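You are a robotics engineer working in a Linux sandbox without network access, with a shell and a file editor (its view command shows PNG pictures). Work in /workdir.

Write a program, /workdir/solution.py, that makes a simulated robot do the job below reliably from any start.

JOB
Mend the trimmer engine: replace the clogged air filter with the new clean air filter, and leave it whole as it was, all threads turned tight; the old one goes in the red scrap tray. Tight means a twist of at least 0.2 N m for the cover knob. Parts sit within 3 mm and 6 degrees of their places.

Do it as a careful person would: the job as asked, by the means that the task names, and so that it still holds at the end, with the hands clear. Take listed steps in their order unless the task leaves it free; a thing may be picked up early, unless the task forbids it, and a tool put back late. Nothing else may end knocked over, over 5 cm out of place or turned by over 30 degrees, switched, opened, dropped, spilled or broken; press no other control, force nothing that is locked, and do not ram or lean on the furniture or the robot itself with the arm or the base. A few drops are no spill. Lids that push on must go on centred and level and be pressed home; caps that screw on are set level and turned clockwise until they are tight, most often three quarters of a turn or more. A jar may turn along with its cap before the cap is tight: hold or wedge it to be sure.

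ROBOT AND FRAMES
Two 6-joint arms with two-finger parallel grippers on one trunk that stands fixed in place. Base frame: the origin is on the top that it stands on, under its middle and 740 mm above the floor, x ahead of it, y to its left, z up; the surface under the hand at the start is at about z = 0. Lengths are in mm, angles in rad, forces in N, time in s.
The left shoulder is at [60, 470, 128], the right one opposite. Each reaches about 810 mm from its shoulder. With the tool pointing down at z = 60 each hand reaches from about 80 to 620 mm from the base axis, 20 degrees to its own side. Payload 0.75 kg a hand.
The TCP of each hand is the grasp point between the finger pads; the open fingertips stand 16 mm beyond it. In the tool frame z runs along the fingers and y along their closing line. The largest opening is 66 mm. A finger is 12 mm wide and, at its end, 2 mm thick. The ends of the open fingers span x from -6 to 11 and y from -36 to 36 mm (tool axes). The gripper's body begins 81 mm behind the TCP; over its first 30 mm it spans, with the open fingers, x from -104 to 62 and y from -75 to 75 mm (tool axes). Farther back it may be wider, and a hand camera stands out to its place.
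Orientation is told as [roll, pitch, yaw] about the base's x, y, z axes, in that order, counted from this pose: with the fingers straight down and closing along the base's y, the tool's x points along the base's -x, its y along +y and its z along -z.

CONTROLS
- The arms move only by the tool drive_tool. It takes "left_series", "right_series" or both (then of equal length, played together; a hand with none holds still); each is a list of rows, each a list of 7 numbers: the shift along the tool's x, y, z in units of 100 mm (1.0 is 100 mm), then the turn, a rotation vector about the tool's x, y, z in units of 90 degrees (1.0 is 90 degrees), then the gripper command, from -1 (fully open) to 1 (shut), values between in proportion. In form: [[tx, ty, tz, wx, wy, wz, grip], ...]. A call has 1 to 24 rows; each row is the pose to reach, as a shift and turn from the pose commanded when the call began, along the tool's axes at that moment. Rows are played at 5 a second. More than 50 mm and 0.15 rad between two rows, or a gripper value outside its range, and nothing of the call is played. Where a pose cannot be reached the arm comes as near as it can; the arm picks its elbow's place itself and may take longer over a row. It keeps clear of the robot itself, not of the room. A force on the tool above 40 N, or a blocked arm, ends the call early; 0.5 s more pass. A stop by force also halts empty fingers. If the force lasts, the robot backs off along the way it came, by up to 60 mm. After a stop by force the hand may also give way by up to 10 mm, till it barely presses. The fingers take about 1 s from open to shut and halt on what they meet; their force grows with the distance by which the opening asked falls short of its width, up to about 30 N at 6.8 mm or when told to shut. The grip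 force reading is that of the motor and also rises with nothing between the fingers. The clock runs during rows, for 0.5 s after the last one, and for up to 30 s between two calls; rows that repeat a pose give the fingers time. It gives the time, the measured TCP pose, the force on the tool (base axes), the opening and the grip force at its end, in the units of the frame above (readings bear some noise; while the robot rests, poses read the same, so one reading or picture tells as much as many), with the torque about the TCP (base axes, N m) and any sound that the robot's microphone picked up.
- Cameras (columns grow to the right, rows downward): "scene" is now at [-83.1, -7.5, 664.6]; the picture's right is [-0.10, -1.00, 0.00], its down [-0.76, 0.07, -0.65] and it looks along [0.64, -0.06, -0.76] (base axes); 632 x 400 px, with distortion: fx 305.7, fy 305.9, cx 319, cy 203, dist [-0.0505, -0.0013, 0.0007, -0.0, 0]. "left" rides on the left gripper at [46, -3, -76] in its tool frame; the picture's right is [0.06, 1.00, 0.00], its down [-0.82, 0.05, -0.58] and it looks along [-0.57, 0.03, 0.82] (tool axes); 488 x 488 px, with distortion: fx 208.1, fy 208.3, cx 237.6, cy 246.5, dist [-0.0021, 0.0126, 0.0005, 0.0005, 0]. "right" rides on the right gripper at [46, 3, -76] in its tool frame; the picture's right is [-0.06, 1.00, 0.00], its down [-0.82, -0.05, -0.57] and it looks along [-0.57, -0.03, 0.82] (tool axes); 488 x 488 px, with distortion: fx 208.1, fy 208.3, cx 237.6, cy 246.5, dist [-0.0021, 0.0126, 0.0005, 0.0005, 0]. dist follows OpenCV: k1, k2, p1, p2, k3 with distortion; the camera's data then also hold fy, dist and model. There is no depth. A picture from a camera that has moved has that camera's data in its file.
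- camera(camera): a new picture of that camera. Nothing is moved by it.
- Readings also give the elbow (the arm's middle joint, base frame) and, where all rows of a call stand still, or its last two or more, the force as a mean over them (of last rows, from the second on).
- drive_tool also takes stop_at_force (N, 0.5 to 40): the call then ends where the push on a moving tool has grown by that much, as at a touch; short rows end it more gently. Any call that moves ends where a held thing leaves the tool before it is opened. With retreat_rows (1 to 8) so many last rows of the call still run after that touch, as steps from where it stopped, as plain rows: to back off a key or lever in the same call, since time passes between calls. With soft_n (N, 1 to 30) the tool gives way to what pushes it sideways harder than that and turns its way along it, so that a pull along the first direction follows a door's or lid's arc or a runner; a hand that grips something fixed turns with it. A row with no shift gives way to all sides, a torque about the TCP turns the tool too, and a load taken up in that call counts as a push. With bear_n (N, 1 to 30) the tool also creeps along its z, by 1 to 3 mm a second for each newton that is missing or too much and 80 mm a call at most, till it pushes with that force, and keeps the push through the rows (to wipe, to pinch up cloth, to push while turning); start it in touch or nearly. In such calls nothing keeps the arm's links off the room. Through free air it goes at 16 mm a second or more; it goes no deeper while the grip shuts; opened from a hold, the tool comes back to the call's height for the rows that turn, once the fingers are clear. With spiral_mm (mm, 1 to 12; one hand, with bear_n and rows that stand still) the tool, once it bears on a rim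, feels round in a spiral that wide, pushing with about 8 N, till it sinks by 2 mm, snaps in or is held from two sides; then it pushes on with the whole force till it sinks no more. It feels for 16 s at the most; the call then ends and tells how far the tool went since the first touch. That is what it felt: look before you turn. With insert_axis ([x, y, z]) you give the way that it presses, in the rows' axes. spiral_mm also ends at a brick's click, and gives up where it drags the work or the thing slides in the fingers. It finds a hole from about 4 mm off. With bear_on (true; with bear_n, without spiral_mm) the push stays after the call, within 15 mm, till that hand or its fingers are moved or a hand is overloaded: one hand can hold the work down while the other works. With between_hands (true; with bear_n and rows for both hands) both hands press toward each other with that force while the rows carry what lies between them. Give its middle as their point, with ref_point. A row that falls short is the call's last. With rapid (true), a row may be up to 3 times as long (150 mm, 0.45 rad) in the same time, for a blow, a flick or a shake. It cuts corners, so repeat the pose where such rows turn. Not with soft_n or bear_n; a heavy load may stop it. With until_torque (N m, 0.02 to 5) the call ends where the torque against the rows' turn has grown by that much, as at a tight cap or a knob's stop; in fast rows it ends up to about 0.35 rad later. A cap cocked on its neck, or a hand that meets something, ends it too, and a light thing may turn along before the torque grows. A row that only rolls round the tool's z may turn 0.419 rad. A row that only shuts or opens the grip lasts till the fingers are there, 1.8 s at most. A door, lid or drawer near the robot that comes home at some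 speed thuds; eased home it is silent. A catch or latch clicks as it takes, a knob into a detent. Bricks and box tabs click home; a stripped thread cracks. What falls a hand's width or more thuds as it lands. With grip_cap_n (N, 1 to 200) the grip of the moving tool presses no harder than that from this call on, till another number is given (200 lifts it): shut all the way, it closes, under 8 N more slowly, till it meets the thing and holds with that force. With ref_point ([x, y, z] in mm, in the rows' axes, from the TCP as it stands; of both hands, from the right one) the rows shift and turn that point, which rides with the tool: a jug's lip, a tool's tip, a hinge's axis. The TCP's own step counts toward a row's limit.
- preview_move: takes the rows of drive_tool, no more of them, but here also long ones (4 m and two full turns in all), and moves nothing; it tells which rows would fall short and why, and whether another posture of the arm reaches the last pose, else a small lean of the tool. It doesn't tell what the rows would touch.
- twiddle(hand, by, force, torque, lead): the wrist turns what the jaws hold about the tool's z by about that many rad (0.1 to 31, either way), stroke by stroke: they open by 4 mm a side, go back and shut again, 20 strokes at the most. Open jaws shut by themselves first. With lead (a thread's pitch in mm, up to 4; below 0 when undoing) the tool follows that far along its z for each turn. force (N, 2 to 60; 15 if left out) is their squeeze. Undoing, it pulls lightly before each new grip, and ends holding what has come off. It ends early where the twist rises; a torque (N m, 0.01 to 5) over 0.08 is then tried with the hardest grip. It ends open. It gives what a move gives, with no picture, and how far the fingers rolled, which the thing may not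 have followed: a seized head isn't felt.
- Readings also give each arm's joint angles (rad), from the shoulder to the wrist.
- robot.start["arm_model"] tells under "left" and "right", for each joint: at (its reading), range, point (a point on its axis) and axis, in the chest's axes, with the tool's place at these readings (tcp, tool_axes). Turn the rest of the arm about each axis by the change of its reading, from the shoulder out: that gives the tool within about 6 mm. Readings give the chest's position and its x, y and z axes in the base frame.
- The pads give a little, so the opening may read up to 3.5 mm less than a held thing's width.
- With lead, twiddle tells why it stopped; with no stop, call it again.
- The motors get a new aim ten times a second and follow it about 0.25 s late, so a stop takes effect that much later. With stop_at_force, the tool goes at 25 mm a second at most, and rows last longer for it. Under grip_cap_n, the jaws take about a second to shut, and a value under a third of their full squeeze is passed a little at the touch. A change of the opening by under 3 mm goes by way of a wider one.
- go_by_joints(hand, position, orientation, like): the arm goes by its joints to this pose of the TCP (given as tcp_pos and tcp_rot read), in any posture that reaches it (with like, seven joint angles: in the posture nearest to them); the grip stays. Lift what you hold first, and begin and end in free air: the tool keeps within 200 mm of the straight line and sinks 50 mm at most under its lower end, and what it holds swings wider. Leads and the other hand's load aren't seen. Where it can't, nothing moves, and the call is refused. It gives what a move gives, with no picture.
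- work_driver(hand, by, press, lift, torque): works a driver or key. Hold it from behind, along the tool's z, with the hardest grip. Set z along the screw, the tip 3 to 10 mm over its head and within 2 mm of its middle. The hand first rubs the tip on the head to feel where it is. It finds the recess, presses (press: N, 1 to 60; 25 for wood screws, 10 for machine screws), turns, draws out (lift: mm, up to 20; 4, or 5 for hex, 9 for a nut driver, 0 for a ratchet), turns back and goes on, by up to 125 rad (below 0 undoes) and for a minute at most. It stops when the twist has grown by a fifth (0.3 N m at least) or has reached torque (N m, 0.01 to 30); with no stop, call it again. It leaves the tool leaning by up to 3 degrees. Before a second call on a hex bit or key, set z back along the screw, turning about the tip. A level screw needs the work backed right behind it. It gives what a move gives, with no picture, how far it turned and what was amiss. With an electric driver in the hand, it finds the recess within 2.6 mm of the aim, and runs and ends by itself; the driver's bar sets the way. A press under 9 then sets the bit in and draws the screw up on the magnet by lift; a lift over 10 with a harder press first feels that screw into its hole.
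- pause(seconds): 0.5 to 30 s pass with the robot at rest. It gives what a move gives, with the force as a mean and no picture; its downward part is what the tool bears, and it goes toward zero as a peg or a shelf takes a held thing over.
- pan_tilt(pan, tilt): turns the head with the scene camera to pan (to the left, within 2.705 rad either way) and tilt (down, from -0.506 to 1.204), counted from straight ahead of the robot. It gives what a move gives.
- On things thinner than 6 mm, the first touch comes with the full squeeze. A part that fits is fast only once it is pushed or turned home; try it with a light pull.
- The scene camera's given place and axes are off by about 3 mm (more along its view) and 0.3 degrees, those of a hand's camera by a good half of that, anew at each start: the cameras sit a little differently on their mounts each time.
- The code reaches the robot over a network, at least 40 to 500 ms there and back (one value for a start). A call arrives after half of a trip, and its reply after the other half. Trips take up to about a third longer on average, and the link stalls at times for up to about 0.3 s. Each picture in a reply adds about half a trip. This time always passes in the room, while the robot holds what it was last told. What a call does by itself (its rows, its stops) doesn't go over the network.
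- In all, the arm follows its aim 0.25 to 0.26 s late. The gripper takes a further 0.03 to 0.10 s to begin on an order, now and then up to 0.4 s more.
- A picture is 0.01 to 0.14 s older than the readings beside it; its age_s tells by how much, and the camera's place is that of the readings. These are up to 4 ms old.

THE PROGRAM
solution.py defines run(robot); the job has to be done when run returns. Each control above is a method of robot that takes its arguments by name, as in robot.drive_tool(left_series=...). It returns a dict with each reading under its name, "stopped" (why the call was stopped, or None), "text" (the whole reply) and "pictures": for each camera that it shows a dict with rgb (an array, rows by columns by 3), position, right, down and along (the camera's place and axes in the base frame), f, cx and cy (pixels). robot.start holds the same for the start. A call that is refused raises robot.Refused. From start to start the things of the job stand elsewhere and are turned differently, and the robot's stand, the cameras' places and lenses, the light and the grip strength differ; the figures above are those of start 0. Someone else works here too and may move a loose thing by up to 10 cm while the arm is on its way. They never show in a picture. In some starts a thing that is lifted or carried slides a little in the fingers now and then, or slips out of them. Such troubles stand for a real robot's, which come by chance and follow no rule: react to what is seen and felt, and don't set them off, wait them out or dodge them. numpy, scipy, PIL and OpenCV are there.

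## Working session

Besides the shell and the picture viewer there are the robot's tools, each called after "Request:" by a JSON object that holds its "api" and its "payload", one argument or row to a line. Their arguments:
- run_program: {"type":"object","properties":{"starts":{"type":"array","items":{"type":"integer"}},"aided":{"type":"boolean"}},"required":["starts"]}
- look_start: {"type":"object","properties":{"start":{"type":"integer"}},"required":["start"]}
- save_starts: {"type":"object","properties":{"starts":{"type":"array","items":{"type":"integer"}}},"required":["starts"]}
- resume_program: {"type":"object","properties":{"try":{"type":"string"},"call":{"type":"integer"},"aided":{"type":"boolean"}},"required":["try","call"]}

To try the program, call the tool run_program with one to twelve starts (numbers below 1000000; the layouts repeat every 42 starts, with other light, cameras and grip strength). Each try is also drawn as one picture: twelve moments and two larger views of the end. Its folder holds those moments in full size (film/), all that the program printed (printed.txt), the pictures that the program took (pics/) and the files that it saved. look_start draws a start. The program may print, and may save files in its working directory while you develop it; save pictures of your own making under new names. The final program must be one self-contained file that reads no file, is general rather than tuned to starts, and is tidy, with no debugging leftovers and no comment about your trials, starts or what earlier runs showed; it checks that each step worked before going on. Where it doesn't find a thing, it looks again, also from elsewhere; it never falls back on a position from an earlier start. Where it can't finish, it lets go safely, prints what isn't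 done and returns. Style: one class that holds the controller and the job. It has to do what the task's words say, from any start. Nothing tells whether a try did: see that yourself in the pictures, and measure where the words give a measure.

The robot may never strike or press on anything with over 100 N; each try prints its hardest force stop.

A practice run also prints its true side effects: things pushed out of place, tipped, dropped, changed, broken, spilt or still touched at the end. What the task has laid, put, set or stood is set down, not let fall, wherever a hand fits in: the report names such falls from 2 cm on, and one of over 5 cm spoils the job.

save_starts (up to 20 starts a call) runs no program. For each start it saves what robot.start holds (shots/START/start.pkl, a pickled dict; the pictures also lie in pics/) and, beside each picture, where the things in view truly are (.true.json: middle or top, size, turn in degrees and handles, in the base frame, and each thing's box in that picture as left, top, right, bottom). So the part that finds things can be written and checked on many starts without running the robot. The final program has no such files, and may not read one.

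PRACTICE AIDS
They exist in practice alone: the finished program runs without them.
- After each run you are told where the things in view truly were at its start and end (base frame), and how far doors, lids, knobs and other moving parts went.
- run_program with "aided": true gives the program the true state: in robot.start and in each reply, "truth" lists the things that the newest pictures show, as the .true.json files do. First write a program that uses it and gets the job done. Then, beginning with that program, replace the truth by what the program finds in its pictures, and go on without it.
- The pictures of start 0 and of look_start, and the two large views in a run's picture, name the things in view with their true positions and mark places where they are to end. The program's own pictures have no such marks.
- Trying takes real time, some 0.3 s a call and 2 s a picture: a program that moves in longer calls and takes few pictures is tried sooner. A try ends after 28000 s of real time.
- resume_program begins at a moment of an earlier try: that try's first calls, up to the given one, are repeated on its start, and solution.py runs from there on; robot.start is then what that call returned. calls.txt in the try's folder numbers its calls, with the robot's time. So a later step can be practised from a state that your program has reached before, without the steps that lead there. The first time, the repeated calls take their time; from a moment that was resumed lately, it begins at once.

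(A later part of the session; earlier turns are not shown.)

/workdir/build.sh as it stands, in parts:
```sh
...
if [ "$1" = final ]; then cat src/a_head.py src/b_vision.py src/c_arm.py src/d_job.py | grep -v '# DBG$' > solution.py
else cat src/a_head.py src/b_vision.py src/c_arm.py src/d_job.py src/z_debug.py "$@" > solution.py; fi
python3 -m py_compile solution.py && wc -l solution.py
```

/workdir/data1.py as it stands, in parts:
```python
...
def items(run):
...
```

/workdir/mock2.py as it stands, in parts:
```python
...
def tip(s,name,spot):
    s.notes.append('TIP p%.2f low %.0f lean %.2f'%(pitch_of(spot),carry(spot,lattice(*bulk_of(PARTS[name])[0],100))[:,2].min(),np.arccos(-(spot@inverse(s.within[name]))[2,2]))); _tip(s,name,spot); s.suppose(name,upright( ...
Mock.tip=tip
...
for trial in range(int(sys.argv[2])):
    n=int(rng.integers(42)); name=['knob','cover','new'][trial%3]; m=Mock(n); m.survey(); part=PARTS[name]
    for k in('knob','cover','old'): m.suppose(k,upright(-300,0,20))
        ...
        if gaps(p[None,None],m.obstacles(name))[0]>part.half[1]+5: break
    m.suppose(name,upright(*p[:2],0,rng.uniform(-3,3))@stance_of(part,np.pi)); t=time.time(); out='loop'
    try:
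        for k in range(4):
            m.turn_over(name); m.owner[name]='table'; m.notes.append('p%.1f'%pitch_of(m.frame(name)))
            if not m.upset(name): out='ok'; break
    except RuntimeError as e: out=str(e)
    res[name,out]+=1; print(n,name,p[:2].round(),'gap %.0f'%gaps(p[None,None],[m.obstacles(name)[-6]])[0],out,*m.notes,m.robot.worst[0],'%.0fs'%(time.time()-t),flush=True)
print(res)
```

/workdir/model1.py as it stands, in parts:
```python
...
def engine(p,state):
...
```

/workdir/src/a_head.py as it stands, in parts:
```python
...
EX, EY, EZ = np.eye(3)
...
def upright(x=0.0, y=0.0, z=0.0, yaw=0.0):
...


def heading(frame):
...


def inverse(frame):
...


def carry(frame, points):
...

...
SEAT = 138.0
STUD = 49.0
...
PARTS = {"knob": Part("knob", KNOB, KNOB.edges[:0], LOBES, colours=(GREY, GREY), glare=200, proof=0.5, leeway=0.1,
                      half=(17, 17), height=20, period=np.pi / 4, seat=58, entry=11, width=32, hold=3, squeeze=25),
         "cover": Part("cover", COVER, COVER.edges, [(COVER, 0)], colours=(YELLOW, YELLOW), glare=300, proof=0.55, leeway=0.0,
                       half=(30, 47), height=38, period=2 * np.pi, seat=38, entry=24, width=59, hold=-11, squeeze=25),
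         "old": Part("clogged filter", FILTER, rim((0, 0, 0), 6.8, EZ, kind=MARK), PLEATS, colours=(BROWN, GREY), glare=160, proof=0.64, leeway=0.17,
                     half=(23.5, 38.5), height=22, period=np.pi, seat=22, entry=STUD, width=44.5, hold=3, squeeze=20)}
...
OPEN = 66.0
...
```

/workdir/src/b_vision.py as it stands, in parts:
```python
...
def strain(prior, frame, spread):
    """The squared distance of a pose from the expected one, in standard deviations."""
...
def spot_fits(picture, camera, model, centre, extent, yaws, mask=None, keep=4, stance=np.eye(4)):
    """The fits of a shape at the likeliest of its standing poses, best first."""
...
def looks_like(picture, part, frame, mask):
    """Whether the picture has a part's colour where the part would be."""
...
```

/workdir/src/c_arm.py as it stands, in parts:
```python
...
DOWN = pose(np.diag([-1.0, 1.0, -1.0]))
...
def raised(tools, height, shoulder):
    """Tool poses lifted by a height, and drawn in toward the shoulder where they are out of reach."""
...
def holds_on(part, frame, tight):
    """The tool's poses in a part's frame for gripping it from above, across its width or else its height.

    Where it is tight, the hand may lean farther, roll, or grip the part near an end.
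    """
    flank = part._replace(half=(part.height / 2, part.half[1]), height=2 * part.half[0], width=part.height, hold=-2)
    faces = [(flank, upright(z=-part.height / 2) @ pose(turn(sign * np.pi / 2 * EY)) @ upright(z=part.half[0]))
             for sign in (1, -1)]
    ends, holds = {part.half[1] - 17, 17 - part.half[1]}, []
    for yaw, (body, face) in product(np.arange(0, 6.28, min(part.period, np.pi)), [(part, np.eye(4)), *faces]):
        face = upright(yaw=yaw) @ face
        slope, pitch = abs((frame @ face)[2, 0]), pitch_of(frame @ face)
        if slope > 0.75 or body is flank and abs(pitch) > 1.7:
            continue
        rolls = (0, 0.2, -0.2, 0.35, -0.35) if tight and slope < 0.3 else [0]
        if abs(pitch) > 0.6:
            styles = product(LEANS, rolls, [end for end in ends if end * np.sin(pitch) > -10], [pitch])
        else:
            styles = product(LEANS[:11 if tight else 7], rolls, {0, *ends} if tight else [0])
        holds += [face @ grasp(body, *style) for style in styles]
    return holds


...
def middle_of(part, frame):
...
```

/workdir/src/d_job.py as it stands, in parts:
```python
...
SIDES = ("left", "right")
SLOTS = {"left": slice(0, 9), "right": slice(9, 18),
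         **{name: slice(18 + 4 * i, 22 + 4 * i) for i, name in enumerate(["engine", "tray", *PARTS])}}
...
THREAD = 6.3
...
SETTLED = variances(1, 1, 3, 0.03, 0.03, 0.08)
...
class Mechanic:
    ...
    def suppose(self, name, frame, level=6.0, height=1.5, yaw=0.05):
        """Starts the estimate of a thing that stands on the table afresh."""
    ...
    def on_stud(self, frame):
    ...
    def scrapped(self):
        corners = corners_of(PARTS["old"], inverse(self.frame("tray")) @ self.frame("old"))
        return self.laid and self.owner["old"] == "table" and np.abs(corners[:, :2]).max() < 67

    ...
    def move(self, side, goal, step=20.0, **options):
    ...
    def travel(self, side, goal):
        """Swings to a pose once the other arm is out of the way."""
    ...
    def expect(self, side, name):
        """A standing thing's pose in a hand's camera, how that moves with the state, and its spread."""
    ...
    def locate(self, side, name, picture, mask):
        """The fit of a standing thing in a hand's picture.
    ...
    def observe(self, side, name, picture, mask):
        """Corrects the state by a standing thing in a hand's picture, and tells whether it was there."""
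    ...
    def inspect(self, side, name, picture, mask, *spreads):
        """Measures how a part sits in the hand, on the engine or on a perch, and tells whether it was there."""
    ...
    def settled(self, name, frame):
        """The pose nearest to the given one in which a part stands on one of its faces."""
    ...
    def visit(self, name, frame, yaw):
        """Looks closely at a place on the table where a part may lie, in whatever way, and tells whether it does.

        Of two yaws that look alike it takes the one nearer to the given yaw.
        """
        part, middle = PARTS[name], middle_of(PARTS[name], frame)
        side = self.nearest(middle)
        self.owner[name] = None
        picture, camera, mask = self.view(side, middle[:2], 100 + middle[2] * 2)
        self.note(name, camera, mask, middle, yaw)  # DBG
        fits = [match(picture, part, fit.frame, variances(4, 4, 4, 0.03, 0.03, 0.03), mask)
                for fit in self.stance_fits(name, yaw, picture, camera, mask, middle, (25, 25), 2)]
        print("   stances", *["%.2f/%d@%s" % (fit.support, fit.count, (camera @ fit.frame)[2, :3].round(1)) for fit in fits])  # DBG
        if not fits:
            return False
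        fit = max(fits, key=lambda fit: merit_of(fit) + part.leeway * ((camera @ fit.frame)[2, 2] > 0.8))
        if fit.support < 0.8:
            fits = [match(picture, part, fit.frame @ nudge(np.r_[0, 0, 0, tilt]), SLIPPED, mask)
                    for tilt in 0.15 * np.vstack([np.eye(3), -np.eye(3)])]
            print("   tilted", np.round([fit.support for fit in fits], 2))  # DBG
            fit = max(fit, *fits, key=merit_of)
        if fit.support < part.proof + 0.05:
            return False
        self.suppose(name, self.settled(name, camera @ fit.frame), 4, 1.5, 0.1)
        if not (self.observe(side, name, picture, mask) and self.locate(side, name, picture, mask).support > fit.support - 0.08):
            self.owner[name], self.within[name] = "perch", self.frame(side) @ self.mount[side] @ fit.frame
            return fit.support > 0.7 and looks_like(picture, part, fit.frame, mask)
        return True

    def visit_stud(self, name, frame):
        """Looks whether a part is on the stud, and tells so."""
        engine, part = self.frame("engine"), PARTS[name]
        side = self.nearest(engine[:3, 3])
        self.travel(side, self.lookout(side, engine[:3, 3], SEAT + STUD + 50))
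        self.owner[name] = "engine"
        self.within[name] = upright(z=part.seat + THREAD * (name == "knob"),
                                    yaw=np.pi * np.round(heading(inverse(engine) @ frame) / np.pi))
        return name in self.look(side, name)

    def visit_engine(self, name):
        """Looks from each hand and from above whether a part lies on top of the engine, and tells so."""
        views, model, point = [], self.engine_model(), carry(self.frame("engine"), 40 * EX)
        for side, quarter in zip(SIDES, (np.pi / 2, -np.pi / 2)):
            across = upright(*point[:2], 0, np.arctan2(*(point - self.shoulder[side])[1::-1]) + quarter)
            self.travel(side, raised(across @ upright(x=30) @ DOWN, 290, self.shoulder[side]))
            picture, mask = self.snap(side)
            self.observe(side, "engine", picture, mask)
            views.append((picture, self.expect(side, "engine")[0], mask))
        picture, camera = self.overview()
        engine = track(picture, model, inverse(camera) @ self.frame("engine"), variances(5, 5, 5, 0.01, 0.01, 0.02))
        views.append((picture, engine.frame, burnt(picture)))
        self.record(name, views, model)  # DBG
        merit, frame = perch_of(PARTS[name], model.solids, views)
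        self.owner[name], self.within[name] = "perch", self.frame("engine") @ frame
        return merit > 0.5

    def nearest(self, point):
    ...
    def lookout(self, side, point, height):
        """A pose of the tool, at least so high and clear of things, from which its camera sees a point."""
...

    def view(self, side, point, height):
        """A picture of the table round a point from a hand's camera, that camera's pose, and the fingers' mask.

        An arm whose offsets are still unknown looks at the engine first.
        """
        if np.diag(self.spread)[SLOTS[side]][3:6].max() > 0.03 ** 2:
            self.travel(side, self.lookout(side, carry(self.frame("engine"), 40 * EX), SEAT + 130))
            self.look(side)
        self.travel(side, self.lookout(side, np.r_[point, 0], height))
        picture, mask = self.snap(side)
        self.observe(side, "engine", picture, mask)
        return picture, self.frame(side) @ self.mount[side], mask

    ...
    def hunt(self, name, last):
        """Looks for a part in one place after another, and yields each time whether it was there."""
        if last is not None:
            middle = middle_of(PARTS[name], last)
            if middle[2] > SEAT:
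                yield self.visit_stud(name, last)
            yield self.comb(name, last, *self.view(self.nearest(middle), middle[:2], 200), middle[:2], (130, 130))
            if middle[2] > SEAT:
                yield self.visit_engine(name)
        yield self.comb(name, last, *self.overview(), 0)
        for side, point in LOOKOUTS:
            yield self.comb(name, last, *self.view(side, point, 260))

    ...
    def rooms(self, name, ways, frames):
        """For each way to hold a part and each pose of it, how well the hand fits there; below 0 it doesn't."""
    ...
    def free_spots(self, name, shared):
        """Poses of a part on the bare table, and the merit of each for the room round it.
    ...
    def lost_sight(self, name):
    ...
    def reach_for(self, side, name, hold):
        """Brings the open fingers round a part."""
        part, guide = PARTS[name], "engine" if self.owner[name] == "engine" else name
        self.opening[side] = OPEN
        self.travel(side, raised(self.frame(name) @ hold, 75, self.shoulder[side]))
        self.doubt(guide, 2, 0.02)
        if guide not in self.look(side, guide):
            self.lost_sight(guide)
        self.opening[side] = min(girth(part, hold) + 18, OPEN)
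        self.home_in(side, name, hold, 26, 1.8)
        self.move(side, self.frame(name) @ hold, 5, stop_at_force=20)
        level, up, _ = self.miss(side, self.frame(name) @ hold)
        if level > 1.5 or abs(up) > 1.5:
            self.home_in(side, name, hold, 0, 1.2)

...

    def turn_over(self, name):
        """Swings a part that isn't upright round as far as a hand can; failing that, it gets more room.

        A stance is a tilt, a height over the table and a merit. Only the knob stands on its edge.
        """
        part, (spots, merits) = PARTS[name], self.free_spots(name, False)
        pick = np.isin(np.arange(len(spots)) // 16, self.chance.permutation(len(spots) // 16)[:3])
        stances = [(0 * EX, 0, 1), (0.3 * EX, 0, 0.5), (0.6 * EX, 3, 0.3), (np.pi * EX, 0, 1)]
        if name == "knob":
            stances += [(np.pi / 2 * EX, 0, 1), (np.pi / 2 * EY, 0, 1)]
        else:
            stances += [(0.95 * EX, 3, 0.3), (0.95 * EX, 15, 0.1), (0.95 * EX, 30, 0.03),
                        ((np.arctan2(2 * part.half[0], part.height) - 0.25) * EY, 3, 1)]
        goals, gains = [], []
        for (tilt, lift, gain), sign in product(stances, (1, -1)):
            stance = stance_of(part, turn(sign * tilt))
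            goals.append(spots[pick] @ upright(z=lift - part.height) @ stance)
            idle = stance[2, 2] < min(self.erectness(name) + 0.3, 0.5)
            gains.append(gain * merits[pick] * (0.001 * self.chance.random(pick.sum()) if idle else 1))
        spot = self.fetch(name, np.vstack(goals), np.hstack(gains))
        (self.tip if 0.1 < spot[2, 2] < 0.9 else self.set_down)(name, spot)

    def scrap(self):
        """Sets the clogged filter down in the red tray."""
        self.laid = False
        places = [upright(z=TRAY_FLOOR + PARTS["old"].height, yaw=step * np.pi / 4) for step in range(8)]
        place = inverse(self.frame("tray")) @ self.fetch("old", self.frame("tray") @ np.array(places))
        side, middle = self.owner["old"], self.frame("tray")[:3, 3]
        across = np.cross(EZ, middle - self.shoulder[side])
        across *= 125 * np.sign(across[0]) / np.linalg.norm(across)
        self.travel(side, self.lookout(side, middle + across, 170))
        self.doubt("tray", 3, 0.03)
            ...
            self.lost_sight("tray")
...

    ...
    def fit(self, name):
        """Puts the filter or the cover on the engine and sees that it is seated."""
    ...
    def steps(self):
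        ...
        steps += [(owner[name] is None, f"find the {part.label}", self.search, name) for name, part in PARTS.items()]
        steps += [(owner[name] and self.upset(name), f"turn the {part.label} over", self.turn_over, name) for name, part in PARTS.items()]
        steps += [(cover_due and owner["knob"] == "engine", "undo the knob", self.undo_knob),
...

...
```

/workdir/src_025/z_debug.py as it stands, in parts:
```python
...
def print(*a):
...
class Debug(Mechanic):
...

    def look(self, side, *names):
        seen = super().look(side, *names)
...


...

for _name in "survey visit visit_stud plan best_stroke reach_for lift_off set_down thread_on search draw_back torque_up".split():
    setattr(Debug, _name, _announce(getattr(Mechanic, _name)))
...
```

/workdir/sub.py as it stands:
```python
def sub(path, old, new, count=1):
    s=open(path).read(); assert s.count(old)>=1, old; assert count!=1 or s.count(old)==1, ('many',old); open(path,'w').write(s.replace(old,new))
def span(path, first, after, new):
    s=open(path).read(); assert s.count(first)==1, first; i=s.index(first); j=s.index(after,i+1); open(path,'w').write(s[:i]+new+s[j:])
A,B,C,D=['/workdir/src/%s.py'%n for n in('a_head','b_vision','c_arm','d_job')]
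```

```bash
cd /workdir; python3 - <<'EOF'
from sub import *
span(D,"        self.suppose(name, self.settled(name, camera @ fit.frame), 4, 1.5, 0.1)","    def visit_engine(",'''        self.suppose(name, self.settled(name, camera @ fit.frame), 4, 1.5, 0.1)
        flat, (prior, _, spread) = self.locate(side, name, picture, mask), self.expect(side, name)
        print("   flat", round(flat.support, 2), round(fit.support, 2), round(strain(prior, flat.frame, spread)))  # DBG
        if flat.support > fit.support - 0.08 and strain(prior, flat.frame, spread) < 25:
            return self.observe(side, name, picture, mask)
        self.owner[name], self.within[name] = "perch", camera @ fit.frame
        return looks_like(picture, part, fit.frame, mask)

    def visit_stud(self, name, yaw):
        """Looks whether a part is on the stud, and tells so."""
        part, top = PARTS[name], carry(self.frame("engine"), (PARTS[name].seat + THREAD * (name == "knob")) * EZ)
        side = self.nearest(top)
        picture, camera, mask = self.view(side, top[:2], SEAT + STUD + 50)
        fits = spot_fits(picture, camera, part.shape, top, (4, 4), yaw + np.arange(-9, 9) * np.pi / 18, mask)
        if not fits:
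            return False
        self.owner[name] = "engine"
        self.within[name] = upright(z=top[2] - SEAT, yaw=heading(inverse(self.frame("engine")) @ camera @ fits[0].frame))
        return self.inspect(side, name, picture, mask, SETTLED) and self.on_stud(self.frame(name))

''')
sub(D,"self.visit_stud(name, last)","self.visit_stud(name, heading(last))")
span(D,"    def view(","        self.travel(side, self.lookout(side, np.r_",'''    def take_bearings(self, side):
        """Lets an arm whose offsets are still unknown look at the engine."""
        if np.diag(self.spread)[SLOTS[side]][3:6].max() > 0.03 ** 2:
            self.travel(side, self.lookout(side, carry(self.frame("engine"), 40 * EX), SEAT + 130))
            self.look(side)

    def view(self, side, point, height):
        """A picture of what is round a point from a hand's camera, that camera's pose, and the fingers' mask."""
        self.take_bearings(side)
''')
sub(D,'''        self.opening[side] = OPEN
        self.travel(side, raised(self.frame(name) @ hold, 75''','''        self.opening[side] = OPEN
        if self.owner[name] == "perch":
            self.take_bearings(side)
        self.travel(side, raised(self.frame(name) @ hold, 75''')
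sub(D,'''return self.laid and self.owner["old"] == "table" and''','''return self.laid and self.owner["old"] in ("table", "perch") and''')
sub(D,"    def scrap(self):",'''    def wedged(self, name):
        return self.owner[name] == "perch" and not self.ways(name, self.frame(name)[None], 1)[0]

    def shove(self, name):
        """Pushes a part along its length with the back of a finger, to where a hand can grip it."""
        part, frame = PARTS[name], self.frame(name)
        for distance, yaw in product((12, 20, 28, 36), (0, np.pi)):
            level = upright(*middle_of(part, frame), yaw + np.arctan2(*frame[1::-1, 1]))
            goal, back = upright(*distance * level[:3, 0]) @ frame, part.half[1] + 9 + min(part.width + 18, OPEN) / 2
            ways = [(side, inverse(frame) @ level @ upright(-back, 0, height, quarter * np.pi / 2) @ DOWN)
                    for side, height, quarter in product(SIDES, (16, 22), (1, -1))]
            scores = self.rooms(name, ways, np.array([frame, goal])).min(1)
            if scores.max() > 0 and self.ways(name, goal[None], 1)[0]:
                break
        else:
            raise RuntimeError(f"no hand can get at the {part.label}")
        side, hold = ways[scores.argmax()]
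        self.reach_for(side, name, hold)
        self.move(side, upright(*(distance + 9) * level[:3, 0]) @ self.frame(name) @ hold, 3, stop_at_force=15)
        self.within[name] = upright(*distance * level[:3, 0]) @ self.within[name]
        self.move(side, upright(z=45) @ self.frame(name) @ hold, 8)
        if name not in self.look(side, name):
            self.lost_sight(name)

    def scrap(self):''')
sub(D,'''        steps += [(owner[name] and''','''        steps += [(self.wedged(name), f"push the {part.label} free", self.shove, name) for name, part in PARTS.items()]
        steps += [(owner[name] and''')
sub(C,'''    ends, holds = {part.half[1] - 17, 17 - part.half[1]}, []
''','''    holds = []
''')
sub(C,'''        rolls = (0, 0.2''','''        ends = {sign * (part.half[1] - 17) * (1.3 if body is flank else 1) for sign in (1, -1)}
        rolls = (0, 0.2''')
sub('src/z_debug.py','''    def look(self''','''    def record(self, name, views, model):
        ns = [l[0] for l in self.log if l[1] == "camera"][-3:]
        self.traces.append(dict(n=-1, owner="perch_views", name=name, views=[(n, f, np.packbits(m)) for n, (_, f, m) in zip(ns, views)], stack=tuple(model), engine=self.frame("engine"), truth=dict(self.truth)))

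    def look(self''')
sub('src/z_debug.py',"survey visit visit_stud","survey visit visit_stud visit_engine shove tip")
EOF
./build.sh; cat mock.py
```

```text
2045 solution.py
# kinematic mock: perfect arm, perfect sight; tests planning and the flow only
exec(''.join(open(f'src/{n}.py').read() for n in('a_head','b_vision','c_arm','d_job')))
import pickle,sys,time; from kin import truth
np.set_printoptions(precision=1,suppress=True,linewidth=200)
def leaf(c):
    C=camera_pose(c); return C@spot_fits(c,C,LEAFLET,(450,0,0),(150,500),np.radians(np.arange(-125,-54,5)))[0].frame
NEAR={2,9,12,14,18,24,25,26,27,28,29,33,34,36,40,41,1,43,16,17,22}
class Robot:
    class Refused(Exception): pass
    def __init__(s,n):
        s.start=pickle.load(open(f'shots/{n}/start.pkl','rb')); s.r=dict(s.start); s.t=0; s.calls=0; s.worst=(99,None); s.m=None
        s.ch={h:chain_of(s.start['arm_model'][h],s.start['chest position']) for h in SIDES}; s.q={h:np.array(s.start[h+'_joint angles'])[JOINTS] for h in SIDES}; s.c=dict(s.q)
    def drive_tool(s,**k):
        h='left' if 'left_series' in k else 'right'; rows=np.array(k[h+'_series']); assert 1<=len(rows)<=24
        C=forward(s.ch[h],s.c[h])[0]; prev=C; stop=None; m=s.m; tools=[]
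        for r in rows:
            G=C@nudge(np.r_[r[:3]*100,r[3:6]*np.pi/2]); t=twist_of(inverse(prev)@G); prev=G
            assert np.linalg.norm(t[:3])<50 and (np.linalg.norm(t[3:])<.15 or (abs(r[:5]).max()==0 and abs(t[5])<.419)),t
            s.c[h]=solve(s.ch[h],G,s.c[h]); e=twist_of(inverse(G)@forward(s.ch[h],s.c[h])[0]); c=s.c[h]
            if abs(e[:3]).max()>.5 or c[2]<.22 or c[2]>3.05 or c[4]>2.15 or abs(c[5])>2.85 or c[1]>1.2 or abs(c[3])>2.5 or c[4]<.15 or abs(c[3])>1.6: print('   LIMIT',h,(c*10),e[:3],G[:3,3])
            mi,ha=friction(s.ch[h],G); s.q[h]=s.q[h].clip(c-mi-.85*ha,c-mi+.85*ha); s.t+=.2; tools.append(forward(s.ch[h],s.q[h])[0])
            n=m.held(h)
            if n and 'stop_at_force' in k:
                f=tools[-1]@m.within[n]; on=np.hypot(*(f[:2,3]-m.frame('engine')[:2,3]))<10
                if (f[2,3]<SEAT+PARTS[n].seat+7*(n=='knob')) if on else carry(f,lattice(*bulk_of(PARTS[n])[0],100))[:,2].min()<m.floor(f[:3,3]): stop='force'; s.c[h]=s.q[h]; break
        tools=np.array(tools)
        if m.scenery:
            near=np.hypot(*(tools[:,:2,3]-m.frame('engine')[:2,3]).T)<25
            if (~near).any():
                O=[o for o in m.obstacles(*PARTS) if o[1] is not TRAY_BULK]; n=m.held(h); body=HAND if not n else np.vstack([HAND,carry(m.within[n],lattice(*bulk_of(PARTS[n])[0]))])
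                cl=clearance(tools[~near],m.shoulder[h],O,body); 
                if cl.min()<s.worst[0]: s.worst=(round(float(cl.min())),h,n,tools[~near][cl.argmin(),:3,3].round())
        s.t+=.8; s.calls+=1; T=forward(s.ch[h],s.q[h])[0]; w=33*(1-rows[-1,6])
        if w==0: w=PARTS[m.held(h) or m.target].width
        q=np.zeros(7); q[JOINTS]=s.q[h]
        s.r=dict(s.r,**{h+'_tcp_pos':T[:3,3],h+'_tcp_rot':Rotation.from_matrix((T@DOWN)[:3,:3]).as_euler('xyz'),h+'_joint angles':q,h+'_width':w,'stopped':stop,'time':s.t}); return s.r
class Mock(Mechanic):
    def __init__(s,n):
        r=Robot(n); r.m=s; super().__init__(r); s.T=truth(n); s.n=n; s.turned=0; s.pics=0; s.notes=[]
    def survey(s):
        s.mapped=True
        for h in SIDES: s.rest(h); s.mount[h]=np.eye(4)
        T=s.T; U=lambda n,z:upright(*T[n]['centre'][:2],z,np.radians(T[n]['yaw']))
        s.suppose('engine',U('cover knob',SEAT)); s.suppose('tray',U('red scrap tray',0) if 'red scrap tray' in T else upright(270,-280))
        s.scenery=[(U('blue spares tray',0),TRAY_BULK),(U('engine leaflet',0)@upright(0,-96.5) if 'engine leaflet' in T else leaf(s.robot.start['pictures']['scene']),LEAFLET_BULK)]
        s.scenery.append((upright(x=650 if s.n in NEAR else 692),WALL_BULK)); s.suppose('new',s.settled('new',U('clean air filter',22))); s.visit('new',s.frame('new'),0)
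    def visit(s,name,f,yaw): h=s.nearest(f[:3,3]); s.travel(h,s.lookout(h,f[:3,3],130)); return True
    def let_go(s,side,name,owner):
        super().let_go(side,name,owner)
        if owner=='engine':
            if not s.seated(name): s.notes.append('OFF%s'%s.within[name][:3,3].round(1))
            s.within[name]=upright(z=PARTS[name].seat,yaw=heading(s.within[name]))
    def look(s,side,*names): s.pics+=1; return {'engine',*names,s.held(side)}
    def close_on(s,side,name): s.target=name; super().close_on(side,name)
    def knob_is_loose(s,side): return True
    def grip_knob(s,*a): super().grip_knob(*a); return 6
    def tighten_knob(s): s.tight=True
    def plan(s,name,*a,**k):
        t=time.time(); o=super().plan(name,*a,**k); s.notes.append(f"{name[0]}{o[0][0].upper()}{'' if np.hypot(*o[1][:2,2])<.05 else '%.2f'%np.hypot(*o[1][:2,2])}>{o[2][0,3]:.0f},{o[2][1,3]:.0f}"+(f'({time.time()-t:.0f}s)' if time.time()-t>2 else '')); return o
if __name__=='__main__':
    for n in map(int,sys.argv[1:]):
        m=Mock(n); m.mend(); st=m.best_stroke(); print(n,st[0][0],'%.2f'%st[1][2,0],'%.1f'%(st[3]-st[2]),*m.notes,'t%.0f'%m.robot.t,m.pics,m.robot.worst,flush=True)
```

```bash
cd /workdir; sed -i "s/HAND if not n else np.vstack(\[HAND,/hand_points() if not n else np.vstack([hand_points(),/; s/'stopped':stop,/'stopped':stop,'text':'',/; s/if w==0: w=PARTS\[m.held(h) or m.target\].width/if w==0: w=m.width(h,m.held(h) or m.target)/" mock.py
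sed -i "s/stance_of(part,np.pi)/stance_of(part,turn(TILTS[trial\/\/3%len(TILTS)]))/; s/^rng=/TILTS=[np.pi*EX,np.pi\/2*EX,np.pi\/2*EY,-np.pi\/2*EX]\nrng=/; s/'p%.1f'%pitch_of(m.frame(name))/'e%.1f'%m.frame(name)[2,2]/; s/TIP p%.2f/TIP e%.2f/; s/%(pitch_of(spot),/%(spot[2,2],/; s/print(n,name,/print(n,name,trial\/\/3%4,/" mock2.py
(timeout 550 python3 mock.py 0 3 9 17 25 33 36 40 2>&1 | grep -v "^Done" | cut -c1-200 > o0 &) ; timeout 550 python3 mock2.py 1 24 2>&1 | cut -c1-220 > o1; cat o0 o1
```

```text
Traceback (most recent call last):
  File "/workdir/mock.py", line 62, in <module>
    m=Mock(n); m.mend(); st=m.best_stroke(); print(n,st[0][0],'%.2f'%st[1][2,0],'%.1f'%(st[3]-st[2]),*m.notes,'t%.0f'%m.robot.t,m.pics,m.robot.worst,flush=True)
               ~~~~~~^^
  File "<string>", line 1899, in mend
  File "<string>", line 1871, in attempt
  File "<string>", line 1374, in search
  File "<string>", line 1364, in hunt
  File "<string>", line 1340, in view
  File "<string>", line 1107, in snap
  File "<string>", line 996, in call
AttributeError: 'Robot' object has no attribute 'camera'
19 knob 0 [132. 182.] gap 565 ok kL0.72>421,186(3s) e0.0 kL1.00>490,280(3s) e-0.0 kL0.70>450,190(3s) e1.0 11 11s
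21 cover 0 [258. 205.] gap 439 ok cL0.72>419,159 TIP e0.58 low 30 lean 1.39 e1.0 0 1s
   LIMIT left [  2.6   6.9  16.4   8.2  21.6 -25.9] [-0. -0.  0.] [314.4 277.7 110.4]
   LIMIT left [  2.6   6.6  16.5   8.3  21.7 -25.7] [ 0. -0.  0.] [314.3 277.8 120.4]
   LIMIT left [  2.6   6.4  16.5   8.4  21.9 -25.5] [ 0. -0.  0.] [314.2 277.8 130.4]
   LIMIT left [  2.6   6.2  16.3   8.5  22.  -25.3] [ 0. -0.  0.] [317.3 277.  141.6]
   LIMIT left [  2.6   6.   16.3   8.7  22.2 -25. ] [ 0. -0.  0.] [317.2 277.1 151.6]
5 new 0 [524. 164.] gap 173 ok nL>430,170 e-1.0 nL>450,190(3s) e-1.0 nL>490,150(2s) e-1.0 nL0.61>242,247 TIP e0.58 low 30 lean 1.54 e1.0 23 10s
19 knob 1 [169.  99.] gap 528 ok kL0.95>437,197 e-0.0 kL0.88>490,204(3s) TIP e0.83 low 3 lean 0.47 e1.0 0 5s
15 cover 1 [146. 110.] gap 551 ok cL1.00>464,264 TIP e0.58 low 3 lean 0.62 e1.0 28 2s
   LIMIT left [ 8.  10.3  6.2 -7.6 21.5 -9.8] [ 0. -0.  0.] [469.9 215.3  98.1]
   LIMIT left [  8.   10.6   5.5  -7.8  21.9 -10.2] [ 0. -0.  0.] [469.8 210.1 103.1]
   LIMIT left [  8.   10.2   5.4  -7.9  22.  -10.3] [ 0. -0.  0.] [469.1 210.4 124.1]
   LIMIT left [  8.1  10.1   5.3  -8.   22.1 -10.5] [ 0. -0.  0.] [468.1 211.1 132.3]
   LIMIT left [  8.1  10.    5.2  -8.1  22.3 -10.6] [ 0. -0.  0.] [467.1 211.8 140.6]
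   LIMIT left [  8.1   9.9   5.1  -8.2  22.4 -10.8] [ 0. -0.  0.] [466.  212.5 148.9]
   LIMIT left [  8.1   9.9   4.9  -8.3  22.6 -11. ] [ 0. -0.  0.] [465.  213.2 157.1]
   LIMIT left [  8.1   9.8   4.7  -8.5  22.7 -11.3] [ 0. -0.  0.] [463.9 213.9 165.4]
25 new 1 [473.  26.] gap 182 ok nL0.94>470,279 TIP e0.58 low 3 lean 0.97 e1.0 14 1s
41 knob 2 [407. 204.] gap 248 ok kL0.88>420,270 e-0.0 kL1.00>234,261(3s) e0.0 kL1.00>477,277(3s) e-0.0 kL0.80>470,290(2s) e1.0 0 10s
31 cover 2 [154. 247.] gap 543 ok cL1.00>482,275 TIP e0.73 low 3 lean 0.81 e1.0 48 1s
35 new 2 [123. 113.] gap 574 ok nL1.00>218,270 TIP e0.63 low 3 lean 0.69 e1.0 40 1s
36 knob 3 [ 471. -120.] gap 184 no hand can get at the knob 37 1s
29 cover 3 [458. 317.] gap 197 ok cL1.00>481,159(4s) TIP e0.58 low 3 lean 0.62 e1.0 40 4s
   LIMIT left [ 6.8  9.   4.9 -0.6 21.6 -1.4] [ 0. -0.  0.] [445.6 172.1 139. ]
   LIMIT left [ 6.8  8.8  5.  -0.6 21.7 -1.4] [ 0. -0.  0.] [443.2 174.  147.2]
   LIMIT left [ 6.8  8.7  5.  -0.6 21.9 -1.4] [ 0. -0.  0.] [440.7 175.8 155.4]
   LIMIT left [ 6.8  8.5  4.8 -0.6 22.  -1.4] [ 0. -0.  0.] [439.8 176.5 167.2]
   LIMIT left [ 6.8  8.4  4.8 -0.6 22.2 -1.4] [ 0. -0.  0.] [437.3 178.4 175.4]
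   LIMIT left [ 6.8  8.3  4.7 -0.6 22.4 -1.4] [ 0. -0.  0.] [434.8 180.4 183.6]
26 new 3 [130. 131.] gap 525 ok nL0.98>424,196(3s) TIP e0.58 low 3 lean 0.42 e1.0 27 3s
39 knob 0 [492. 123.] gap 205 loop kL0.72>430,200(3s) e-0.0 kL1.00>461,246(3s) e0.0 kL1.00>461,246(3s) e-0.0 kL1.00>450,200(3s) e-0.0 11 13s
   LIMIT left [  0.4   8.6  10.7  10.6  21.5 -21.8] [-0. -0.  0.] [468.4 307.3 135.6]
   LIMIT left [  0.4   8.4  10.7  10.7  21.6 -21.7] [ 0. -0.  0.] [468.2 307.4 143.9]
   LIMIT left [  0.4   8.3  10.6  10.8  21.7 -21.5] [ 0. -0.  0.] [468.  307.4 152.2]
34 cover 0 [164. 105.] gap 491 ok cL0.72>399,239(2s) TIP e0.58 low 3 lean 1.39 e1.0 0 3s
1 new 0 [395. -24.] gap 260 there is no way to carry the clean filter 47 0s
   LIMIT left [ 6.5 11.1  4.8 -4.5 22.  -6.8] [ 0. -0.  0.] [481.9 240.1  60.7]
   LIMIT left [ 6.5 10.8  4.7 -4.6 22.2 -6.8] [ 0. -0.  0.] [481.1 237.1  79.5]
   LIMIT left [ 6.6 10.7  4.7 -4.6 22.3 -6.8] [ 0. -0.  0.] [478.5 235.4  85.6]
   LIMIT left [ 6.6 10.5  4.9 -4.6 22.4 -6.9] [ 0. -0.  0.] [475.  237.8  90.6]
   LIMIT left [ 6.6 10.3  5.  -4.6 22.5 -6.9] [ 0. -0.  0.] [473.4 238.7  98.9]
   LIMIT left [ 6.6 10.2  5.  -4.7 22.6 -7. ] [ 0. -0.  0.] [471.9 239.6 107.1]
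   LIMIT left [ 6.6 10.   4.8 -4.7 22.7 -7.1] [ 0. -0.  0.] [472.  239.2 118.5]
   LIMIT left [ 6.6  9.9  4.8 -4.8 22.9 -7.2] [ 0. -0.  0.] [470.4 240.1 126.7]
   LIMIT left [ 6.6  9.8  4.7 -4.8 23.  -7.3] [ 0. -0.  0.] [468.8 241.1 135. ]
30 knob 1 [385. 219.] gap 312 ok kL0.98>468,275(3s) TIP e0.83 low 3 lean 0.77 e1.0 16 3s
40 cover 1 [ 222. -136.] gap 433 ok cR0.54>110,-190(6s) e1.0 36 7s
22 new 1 [399.  -8.] gap 256 ok nL0.98>453,262 TIP e0.58 low 3 lean 0.87 e1.0 10 1s
19 knob 2 [425. -66.] gap 272 loop kR0.94>77,-197 e0.0 kR1.00>90,-280(4s) e-0.0 kR1.00>357,-123(3s) e0.0 kR1.00>83,-203 e-0.0 20 11s
35 cover 2 [439.  82.] gap 258 ok cL1.00>98,185 TIP e0.73 low 3 lean 0.83 e1.0 3 1s
41 new 2 [176.  24.] gap 479 ok nL1.00>207,242 TIP e0.63 low 3 lean 0.69 e1.0 28 1s
28 knob 3 [ 341. -205.] gap 314 ok kR0.88>310,-324(4s) TIP e0.83 low 3 lean 0.47 e1.0 46 4s
20 cover 3 [383. 144.] gap 314 ok cL0.70>490,230(4s) e1.0 26 4s
   LIMIT left [ 8.  10.3  6.1 -7.6 21.5 -9.9] [ 0. -0.  0.] [470.3 214.7  98.4]
   LIMIT left [  8.   10.6   5.4  -7.8  21.9 -10.2] [ 0. -0.  0.] [470.1 209.5 103.4]
   LIMIT left [  8.   10.2   5.3  -7.9  22.  -10.3] [ 0. -0.  0.] [469.4 209.9 123.6]
   LIMIT left [  8.   10.1   5.2  -8.   22.1 -10.5] [ 0. -0.  0.] [468.3 210.6 131.9]
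   LIMIT left [  8.1  10.    5.2  -8.1  22.3 -10.7] [ 0. -0.  0.] [467.2 211.4 140.2]
   LIMIT left [  8.1   9.9   5.   -8.2  22.4 -10.8] [ 0. -0.  0.] [466.1 212.1 148.4]
   LIMIT left [  8.1   9.9   4.9  -8.3  22.6 -11. ] [ 0. -0.  0.] [465.  212.9 156.7]
   LIMIT left [  8.1   9.8   4.7  -8.5  22.7 -11.3] [ 0. -0.  0.] [463.9 213.6 164.9]
16 new 3 [535. 185.] gap 120 ok nL0.94>470,279 TIP e0.58 low 3 lean 0.97 e1.0 18 1s
Counter({('cover', 'ok'): 8, ('new', 'ok'): 7, ('knob', 'ok'): 5, ('knob', 'loop'): 2, ('knob', 'no hand can get at the knob'): 1, ('new', 'there is no way to carry the clean filter'): 1})
```

```bash
cd /workdir; python3 - <<'EOF'
from sub import *
span(D,"    def turn_over(","        goals, gains = [], []",'''    def turn_over(self, name):
        """Swings a part that isn't upright round as far as a hand can; failing that, it gets more room.

        A stance is a tilt, a height over the table and a merit. Only the knob stands on its edge.
        """
        part, (spots, merits) = PARTS[name], self.free_spots(name, True)
        pick = np.isin(np.arange(len(spots)) // 16, np.argsort(-merits[::16] * self.chance.uniform(0.5, 1, len(spots) // 16))[:5])
        stances = [(0 * EX, 0, 1), (0.3 * EX, 0, 0.5), (0.6 * EX, 3, 0.3), (0.95 * EX, 3, 0.3), (np.pi * EX, 0, 1)]
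        if name == "knob":
            stances += [(np.pi / 2 * EX, 0, 0.1), (np.pi / 2 * EY, 0, 0.1)]
        else:
            stances += [(0.95 * EX, 15, 0.1), (0.95 * EX, 30, 0.03),
                        ((np.arctan2(2 * part.half[0], part.height) - 0.25) * EY, 3, 1)]
''')
EOF
sed -i "s/s.travel(h,s.lookout(h,f\[:3,3\],130)); return True/s.travel(h,s.lookout(h,f[:3,3],130)); s.owner[name]='table'; return True/" mock.py
(timeout 550 python3 mock.py 0 3 9 17 25 33 36 40 2>&1 | grep -v "^Done" | cut -c1-200 > o0 &) ; timeout 550 python3 mock2.py 1 36 2>&1 | grep -v LIMIT| cut -c1-180 > o1; cat o0; grep -v " ok [a-zA-Z0-9.>,()-]* \(TIP[^T]*\)\?e1.0" o1
```

```text
0 l 0.00 5.3 kL>490,210 cL>250,250 oL0.20>110,150(4s) oR0.20>259,-286 nL>274,56 cL>274,56 kL>274,56 t237 47 (28, 'right', 'old', array([103.,  57., 280.]))
3 l 0.00 5.3 kL>430,290 cL>490,210 oL0.20>110,-150(4s) oR>311,-262 nL>246,96 cL>246,96 kL>246,96 t231 47 (32, 'right', 'old', array([ 110., -150.,   38.]))
9 l 0.00 5.3 kL>430,290 cL>450,190 oR0.34>200,-215 nL>195,86 cL>195,86 kL>195,86 t214 42 (37, 'left', None, array([250., 109., 233.]))
17 l 0.00 5.3 kL>470,230 cL>490,130 oL>390,-10(3s) oR>332,-211 nL0.20>213,83 cL>213,83 kL>213,83 t252 47 (27, 'left', 'knob', array([470., 230., 141.]))
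25 l 0.00 5.3 kL>430,290 cL>410,190 oR0.20>215,-233 nL0.20>159,47 cL>159,47 kL>159,47 t218 42 (29, 'left', 'new', array([304., 152.,  31.]))
33 l 0.00 5.3 kL>430,290 cL>450,190 oR0.20>260,-269 nL>248,41 cL>248,41 kL>248,41 t203 42 (36, 'left', 'cover', array([294.,  61., 250.]))
36 l 0.00 5.3 kL>470,290 cL>490,190 oR0.48>281,-298 nL>310,67 cL>310,67 kL>310,67 t204 42 (12, 'left', 'new', array([166.,  42.,  60.]))
40 l 0.00 5.3 kL>490,290 cL>390,290 oL>190,-90(11s) oR>270,-280 nL0.20>281,153(9s) cL>281,153 kL>281,153 t237 47 (21, 'left', 'new', array([226., 369.,  36.]))
19 knob 0 [132. 182.] gap 565 loop kL0.72>441,206(6s) e-0.0 kL1.00>421,214(5s) e-0.0 kL1.00>437,203(5s) e0.0 kL1.00>474,221(5s) e-0.0 11 22s
5 new 0 [524. 164.] gap 173 ok nL>430,170(3s) e-1.0 nL>450,190 e-1.0 nL>450,170(4s) e-1.0 nL0.61>404,184(4s) TIP e0.58 low 15 lean 1.54 e1.0 8 14s
19 knob 1 [169.  99.] gap 528 ok kL0.95>439,186 e0.0 kL0.94>450,202(7s) TIP e0.58 low 3 lean 0.27 e1.0 0 9s
41 knob 2 [407. 204.] gap 248 ok kL0.70>490,290 e-1.0 kL0.61>79,186(5s) e0.0 kL0.70>470,290(5s) e1.0 11 12s
36 knob 3 [ 471. -120.] gap 184 no hand can get at the knob 37 1s
39 knob 0 [492. 123.] gap 205 loop kL0.72>466,279(5s) e-0.0 kL1.00>481,294(5s) e-0.0 kL1.00>470,260(5s) e0.0 kL1.00>477,217(4s) e-0.0 11 20s
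1 new 0 [395. -24.] gap 260 ok nR0.57>170,-170 e-1.0 nR>190,-190 e-1.0 nR0.61>182,-187(4s) TIP e0.58 low 30 lean 1.54 e1.0 0 8s
19 knob 2 [425. -66.] gap 272 loop kR0.94>74,-181 e0.0 kR1.00>63,-217(4s) e-0.0 kR1.00>66,-201(3s) e0.0 kR1.00>66,-181(3s) e-0.0 20 13s
36 knob 0 [240. 179.] gap 415 ok kL0.61>101,186 e0.0 kL0.94>470,298(4s) TIP e0.58 low 3 lean 0.27 e1.0 12 6s
26 cover 0 [477.  88.] gap 178 ok cL>470,270(2s) e-1.0 cL0.61>424,276(4s) TIP e0.58 low 3 lean 1.54 e1.0 11 7s
30 new 0 [272. 187.] gap 425 ok nL0.51>430,290 e-1.0 nL0.61>467,282(2s) TIP e0.58 low 15 lean 1.54 e1.0 0 4s
22 knob 2 [403.  65.] gap 252 loop kL0.70>470,290 e-1.0 kL0.72>466,299(5s) e-0.0 kL1.00>461,274(5s) e0.0 kL1.00>443,277(5s) e-0.0 11 17s
Counter({('cover', 'ok'): 12, ('new', 'ok'): 12, ('knob', 'ok'): 7, ('knob', 'loop'): 4, ('knob', 'no hand can get at the knob'): 1})
```

```bash
cd /workdir; python3 - <<'EOF'
from sub import *
span(D,"        part, (spots, merits) = PARTS[name], self.free_spots(name, True)","        goals, gains = [], []",'''        part, (spots, merits) = PARTS[name], self.free_spots(name, True)
        luck = self.chance.uniform(0.5, 1, len(spots) // 16)
        pick = np.isin(np.arange(len(spots)) // 16, np.argsort(-merits[::16] * luck)[:5])
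        stances = [(0 * EX, 0, 1), (0.3 * EX, 0, 0.5), (0.6 * EX, 3, 0.3), (0.95 * EX, 3, 0.3), (np.pi * EX, 0, 0.01)]
        if name != "knob":
            stances += [(0.95 * EX, 15, 0.1), (0.95 * EX, 30, 0.03),
                        ((np.arctan2(2 * part.half[0], part.height) - 0.25) * EY, 3, 1)]
        else:
            stances.append((np.pi / 2 * EX, 0, 0.1))
            if self.owner[name] not in SIDES:
                self.level_knob()
''')
sub(D,"    def turn_over(",'''    def level_knob(self):
        """Renames the axes of the upset knob, so that its x is level and, if it may, runs across the nearer arm."""
        frame = self.frame("knob")
        x, y, _ = frame[2, :3] + (frame[:3, 3] - self.shoulder[self.nearest(frame[:3, 3])]) @ frame[:3, :3] / 1e4
        self.within["knob"] = self.within["knob"] @ upright(yaw=np.arctan2(x, -y))

    def turn_over(''')
EOF
sed -i "s/name=\['knob','cover','new'\]\[trial%3\]/name=(sys.argv[3:] or ['knob','cover','new'])[trial%3]/" mock2.py
(timeout 550 python3 mock2.py 2 15 knob knob knob 2>&1 | grep -v LIMIT| cut -c1-180 > o0 &) ; timeout 550 python3 mock2.py 1 18 knob knob knob 2>&1 | grep -v LIMIT| cut -c1-180 > o1; cat o0 o1
```

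```text
35 knob 0 [245. 221.] gap 452 ok kL0.61>180,170(8s) e0.0 kL0.94>142,193(8s) TIP e0.58 low 3 lean 0.27 e1.0 13 17s
10 knob 0 [372. 166.] gap 325 ok kL0.61>450,260(2s) e0.0 kL0.94>470,278(4s) TIP e0.58 low 3 lean 0.27 e1.0 12 7s
36 knob 0 [235. 121.] gap 420 ok kL0.61>110,190 e-1.0 kR0.72>150,-180(3s) e-0.0 kR0.94>127,-182(6s) TIP e0.58 low 3 lean 0.27 e1.0 0 10s
2 knob 1 [401. -29.] gap 254 ok kL0.94>467,282 TIP e0.58 low 3 lean 0.97 e1.0 0 1s
39 knob 1 [407. -49.] gap 290 ok kL1.00>478,273 TIP e0.58 low 3 lean 0.78 e1.0 0 2s
40 knob 1 [265.  27.] gap 390 ok kL0.98>207,-158 TIP e0.58 low 3 lean 0.82 e1.0 0 1s
36 knob 2 [318. 144.] gap 337 no hand can get at the knob 37 1s
32 knob 2 [ 164. -171.] gap 533 ok kR0.98>150,-202(6s) TIP e0.58 low 3 lean 0.42 e1.0 29 6s
21 knob 2 [477. 112.] gap 220 ok kL1.00>493,182(5s) TIP e0.58 low 3 lean 0.62 e1.0 49 5s
28 knob 3 [495.  93.] gap 160 ok kL0.98>470,236(3s) TIP e0.83 low 3 lean 0.77 e1.0 9 4s
18 knob 3 [ 162. -275.] gap 493 ok kR0.94>110,-182(5s) TIP e0.58 low 3 lean 0.27 e1.0 49 6s
20 knob 3 [529.  79.] gap 168 ok kL0.94>470,278(4s) TIP e0.58 low 3 lean 0.27 e1.0 55 5s
32 knob 0 [ 202. -190.] gap 495 loop kR>150,-210(6s) e-1.0 kR>110,-190(6s) e-1.0 kR>110,-190(7s) e-1.0 kR>70,-190(6s) e-1.0 45 26s
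17 knob 0 [128. 233.] gap 527 loop kL>470,230(5s) e-1.0 kL>470,210(6s) e-1.0 kL>490,270(6s) e-1.0 kL>490,290(4s) e-1.0 29 23s
11 knob 0 [435.  68.] gap 262 ok kL0.48>410,290(2s) e-1.0 kL0.61>430,260(7s) e0.0 kL0.94>430,278(7s) TIP e0.58 low 3 lean 0.27 e1.0 12 17s
Counter({('knob', 'ok'): 12, ('knob', 'loop'): 2, ('knob', 'no hand can get at the knob'): 1})
19 knob 0 [132. 182.] gap 565 loop kL>450,210(6s) e-1.0 kL>430,210(7s) e-1.0 kL>470,230(6s) e-1.0 kL>490,290(6s) e-1.0 43 27s
21 knob 0 [258. 205.] gap 439 loop kL0.61>490,190 e-1.0 kL>470,190(2s) e-1.0 kL>490,210(3s) e-1.0 kL>490,210(4s) e-1.0 26 11s
5 knob 0 [ 205. -132.] gap 492 loop kR0.73>130,-210 e-1.0 kR>90,-190(4s) e-1.0 kR>90,-190(6s) e-1.0 kR>70,-190(7s) e-1.0 5 19s
19 knob 1 [532. 315.] gap 165 ok kL1.00>433,182(6s) TIP e0.58 low 3 lean 0.62 e1.0 20 6s
12 knob 1 [527.  30.] gap 128 no hand can get at the knob 56 1s
22 knob 1 [382. 197.] gap 273 ok kL0.98>450,298(7s) TIP e0.58 low 3 lean 0.42 e1.0 24 7s
32 knob 2 [473.  26.] gap 224 ok kL1.00>473,242(3s) TIP e0.58 low 3 lean 0.65 e1.0 16 3s
38 knob 2 [464. 137.] gap 233 ok kL0.94>470,278(7s) TIP e0.58 low 3 lean 0.27 e1.0 54 7s
36 knob 2 [154. 247.] gap 501 ok kL0.98>118,190(4s) TIP e0.58 low 3 lean 0.42 e1.0 37 4s
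8 knob 3 [391. 161.] gap 306 ok kL1.00>402,253(5s) TIP e0.58 low 3 lean 0.62 e1.0 25 6s
41 knob 3 [210. 109.] gap 445 ok kL0.88>490,293 e1.0 22 2s
11 knob 3 [323. 273.] gap 374 ok kL0.98>418,287(7s) TIP e0.58 low 3 lean 0.42 e1.0 59 7s
24 knob 0 [506. 229.] gap 149 ok kL>390,290(6s) e-1.0 kL0.61>430,260(7s) e0.0 kL0.94>410,298(7s) TIP e0.58 low 3 lean 0.27 e1.0 12 21s
24 knob 0 [ 286. -296.] gap 369 loop kR>90,-190(4s) e-1.0 kR>90,-190(6s) e-1.0 kR>90,-190(5s) e-1.0 kR>290,-350(4s) e-1.0 39 20s
23 knob 0 [280. 164.] gap 417 loop kL0.48>450,190 e-1.0 kL>470,190(7s) e-1.0 kL>470,230(7s) e-1.0 kL>470,190(7s) e-1.0 23 24s
17 knob 1 [385. 219.] gap 270 ok kL1.00>470,238(5s) TIP e0.58 low 3 lean 0.62 e1.0 34 6s
40 knob 1 [ 222. -136.] gap 433 ok kR0.94>130,-182(9s) TIP e0.58 low 3 lean 0.27 e1.0 42 9s
22 knob 1 [228. 188.] gap 427 ok kL1.00>453,298(6s) TIP e0.58 low 3 lean 0.78 e1.0 7 7s
Counter({('knob', 'ok'): 12, ('knob', 'loop'): 5, ('knob', 'no hand can get at the knob'): 1})
```

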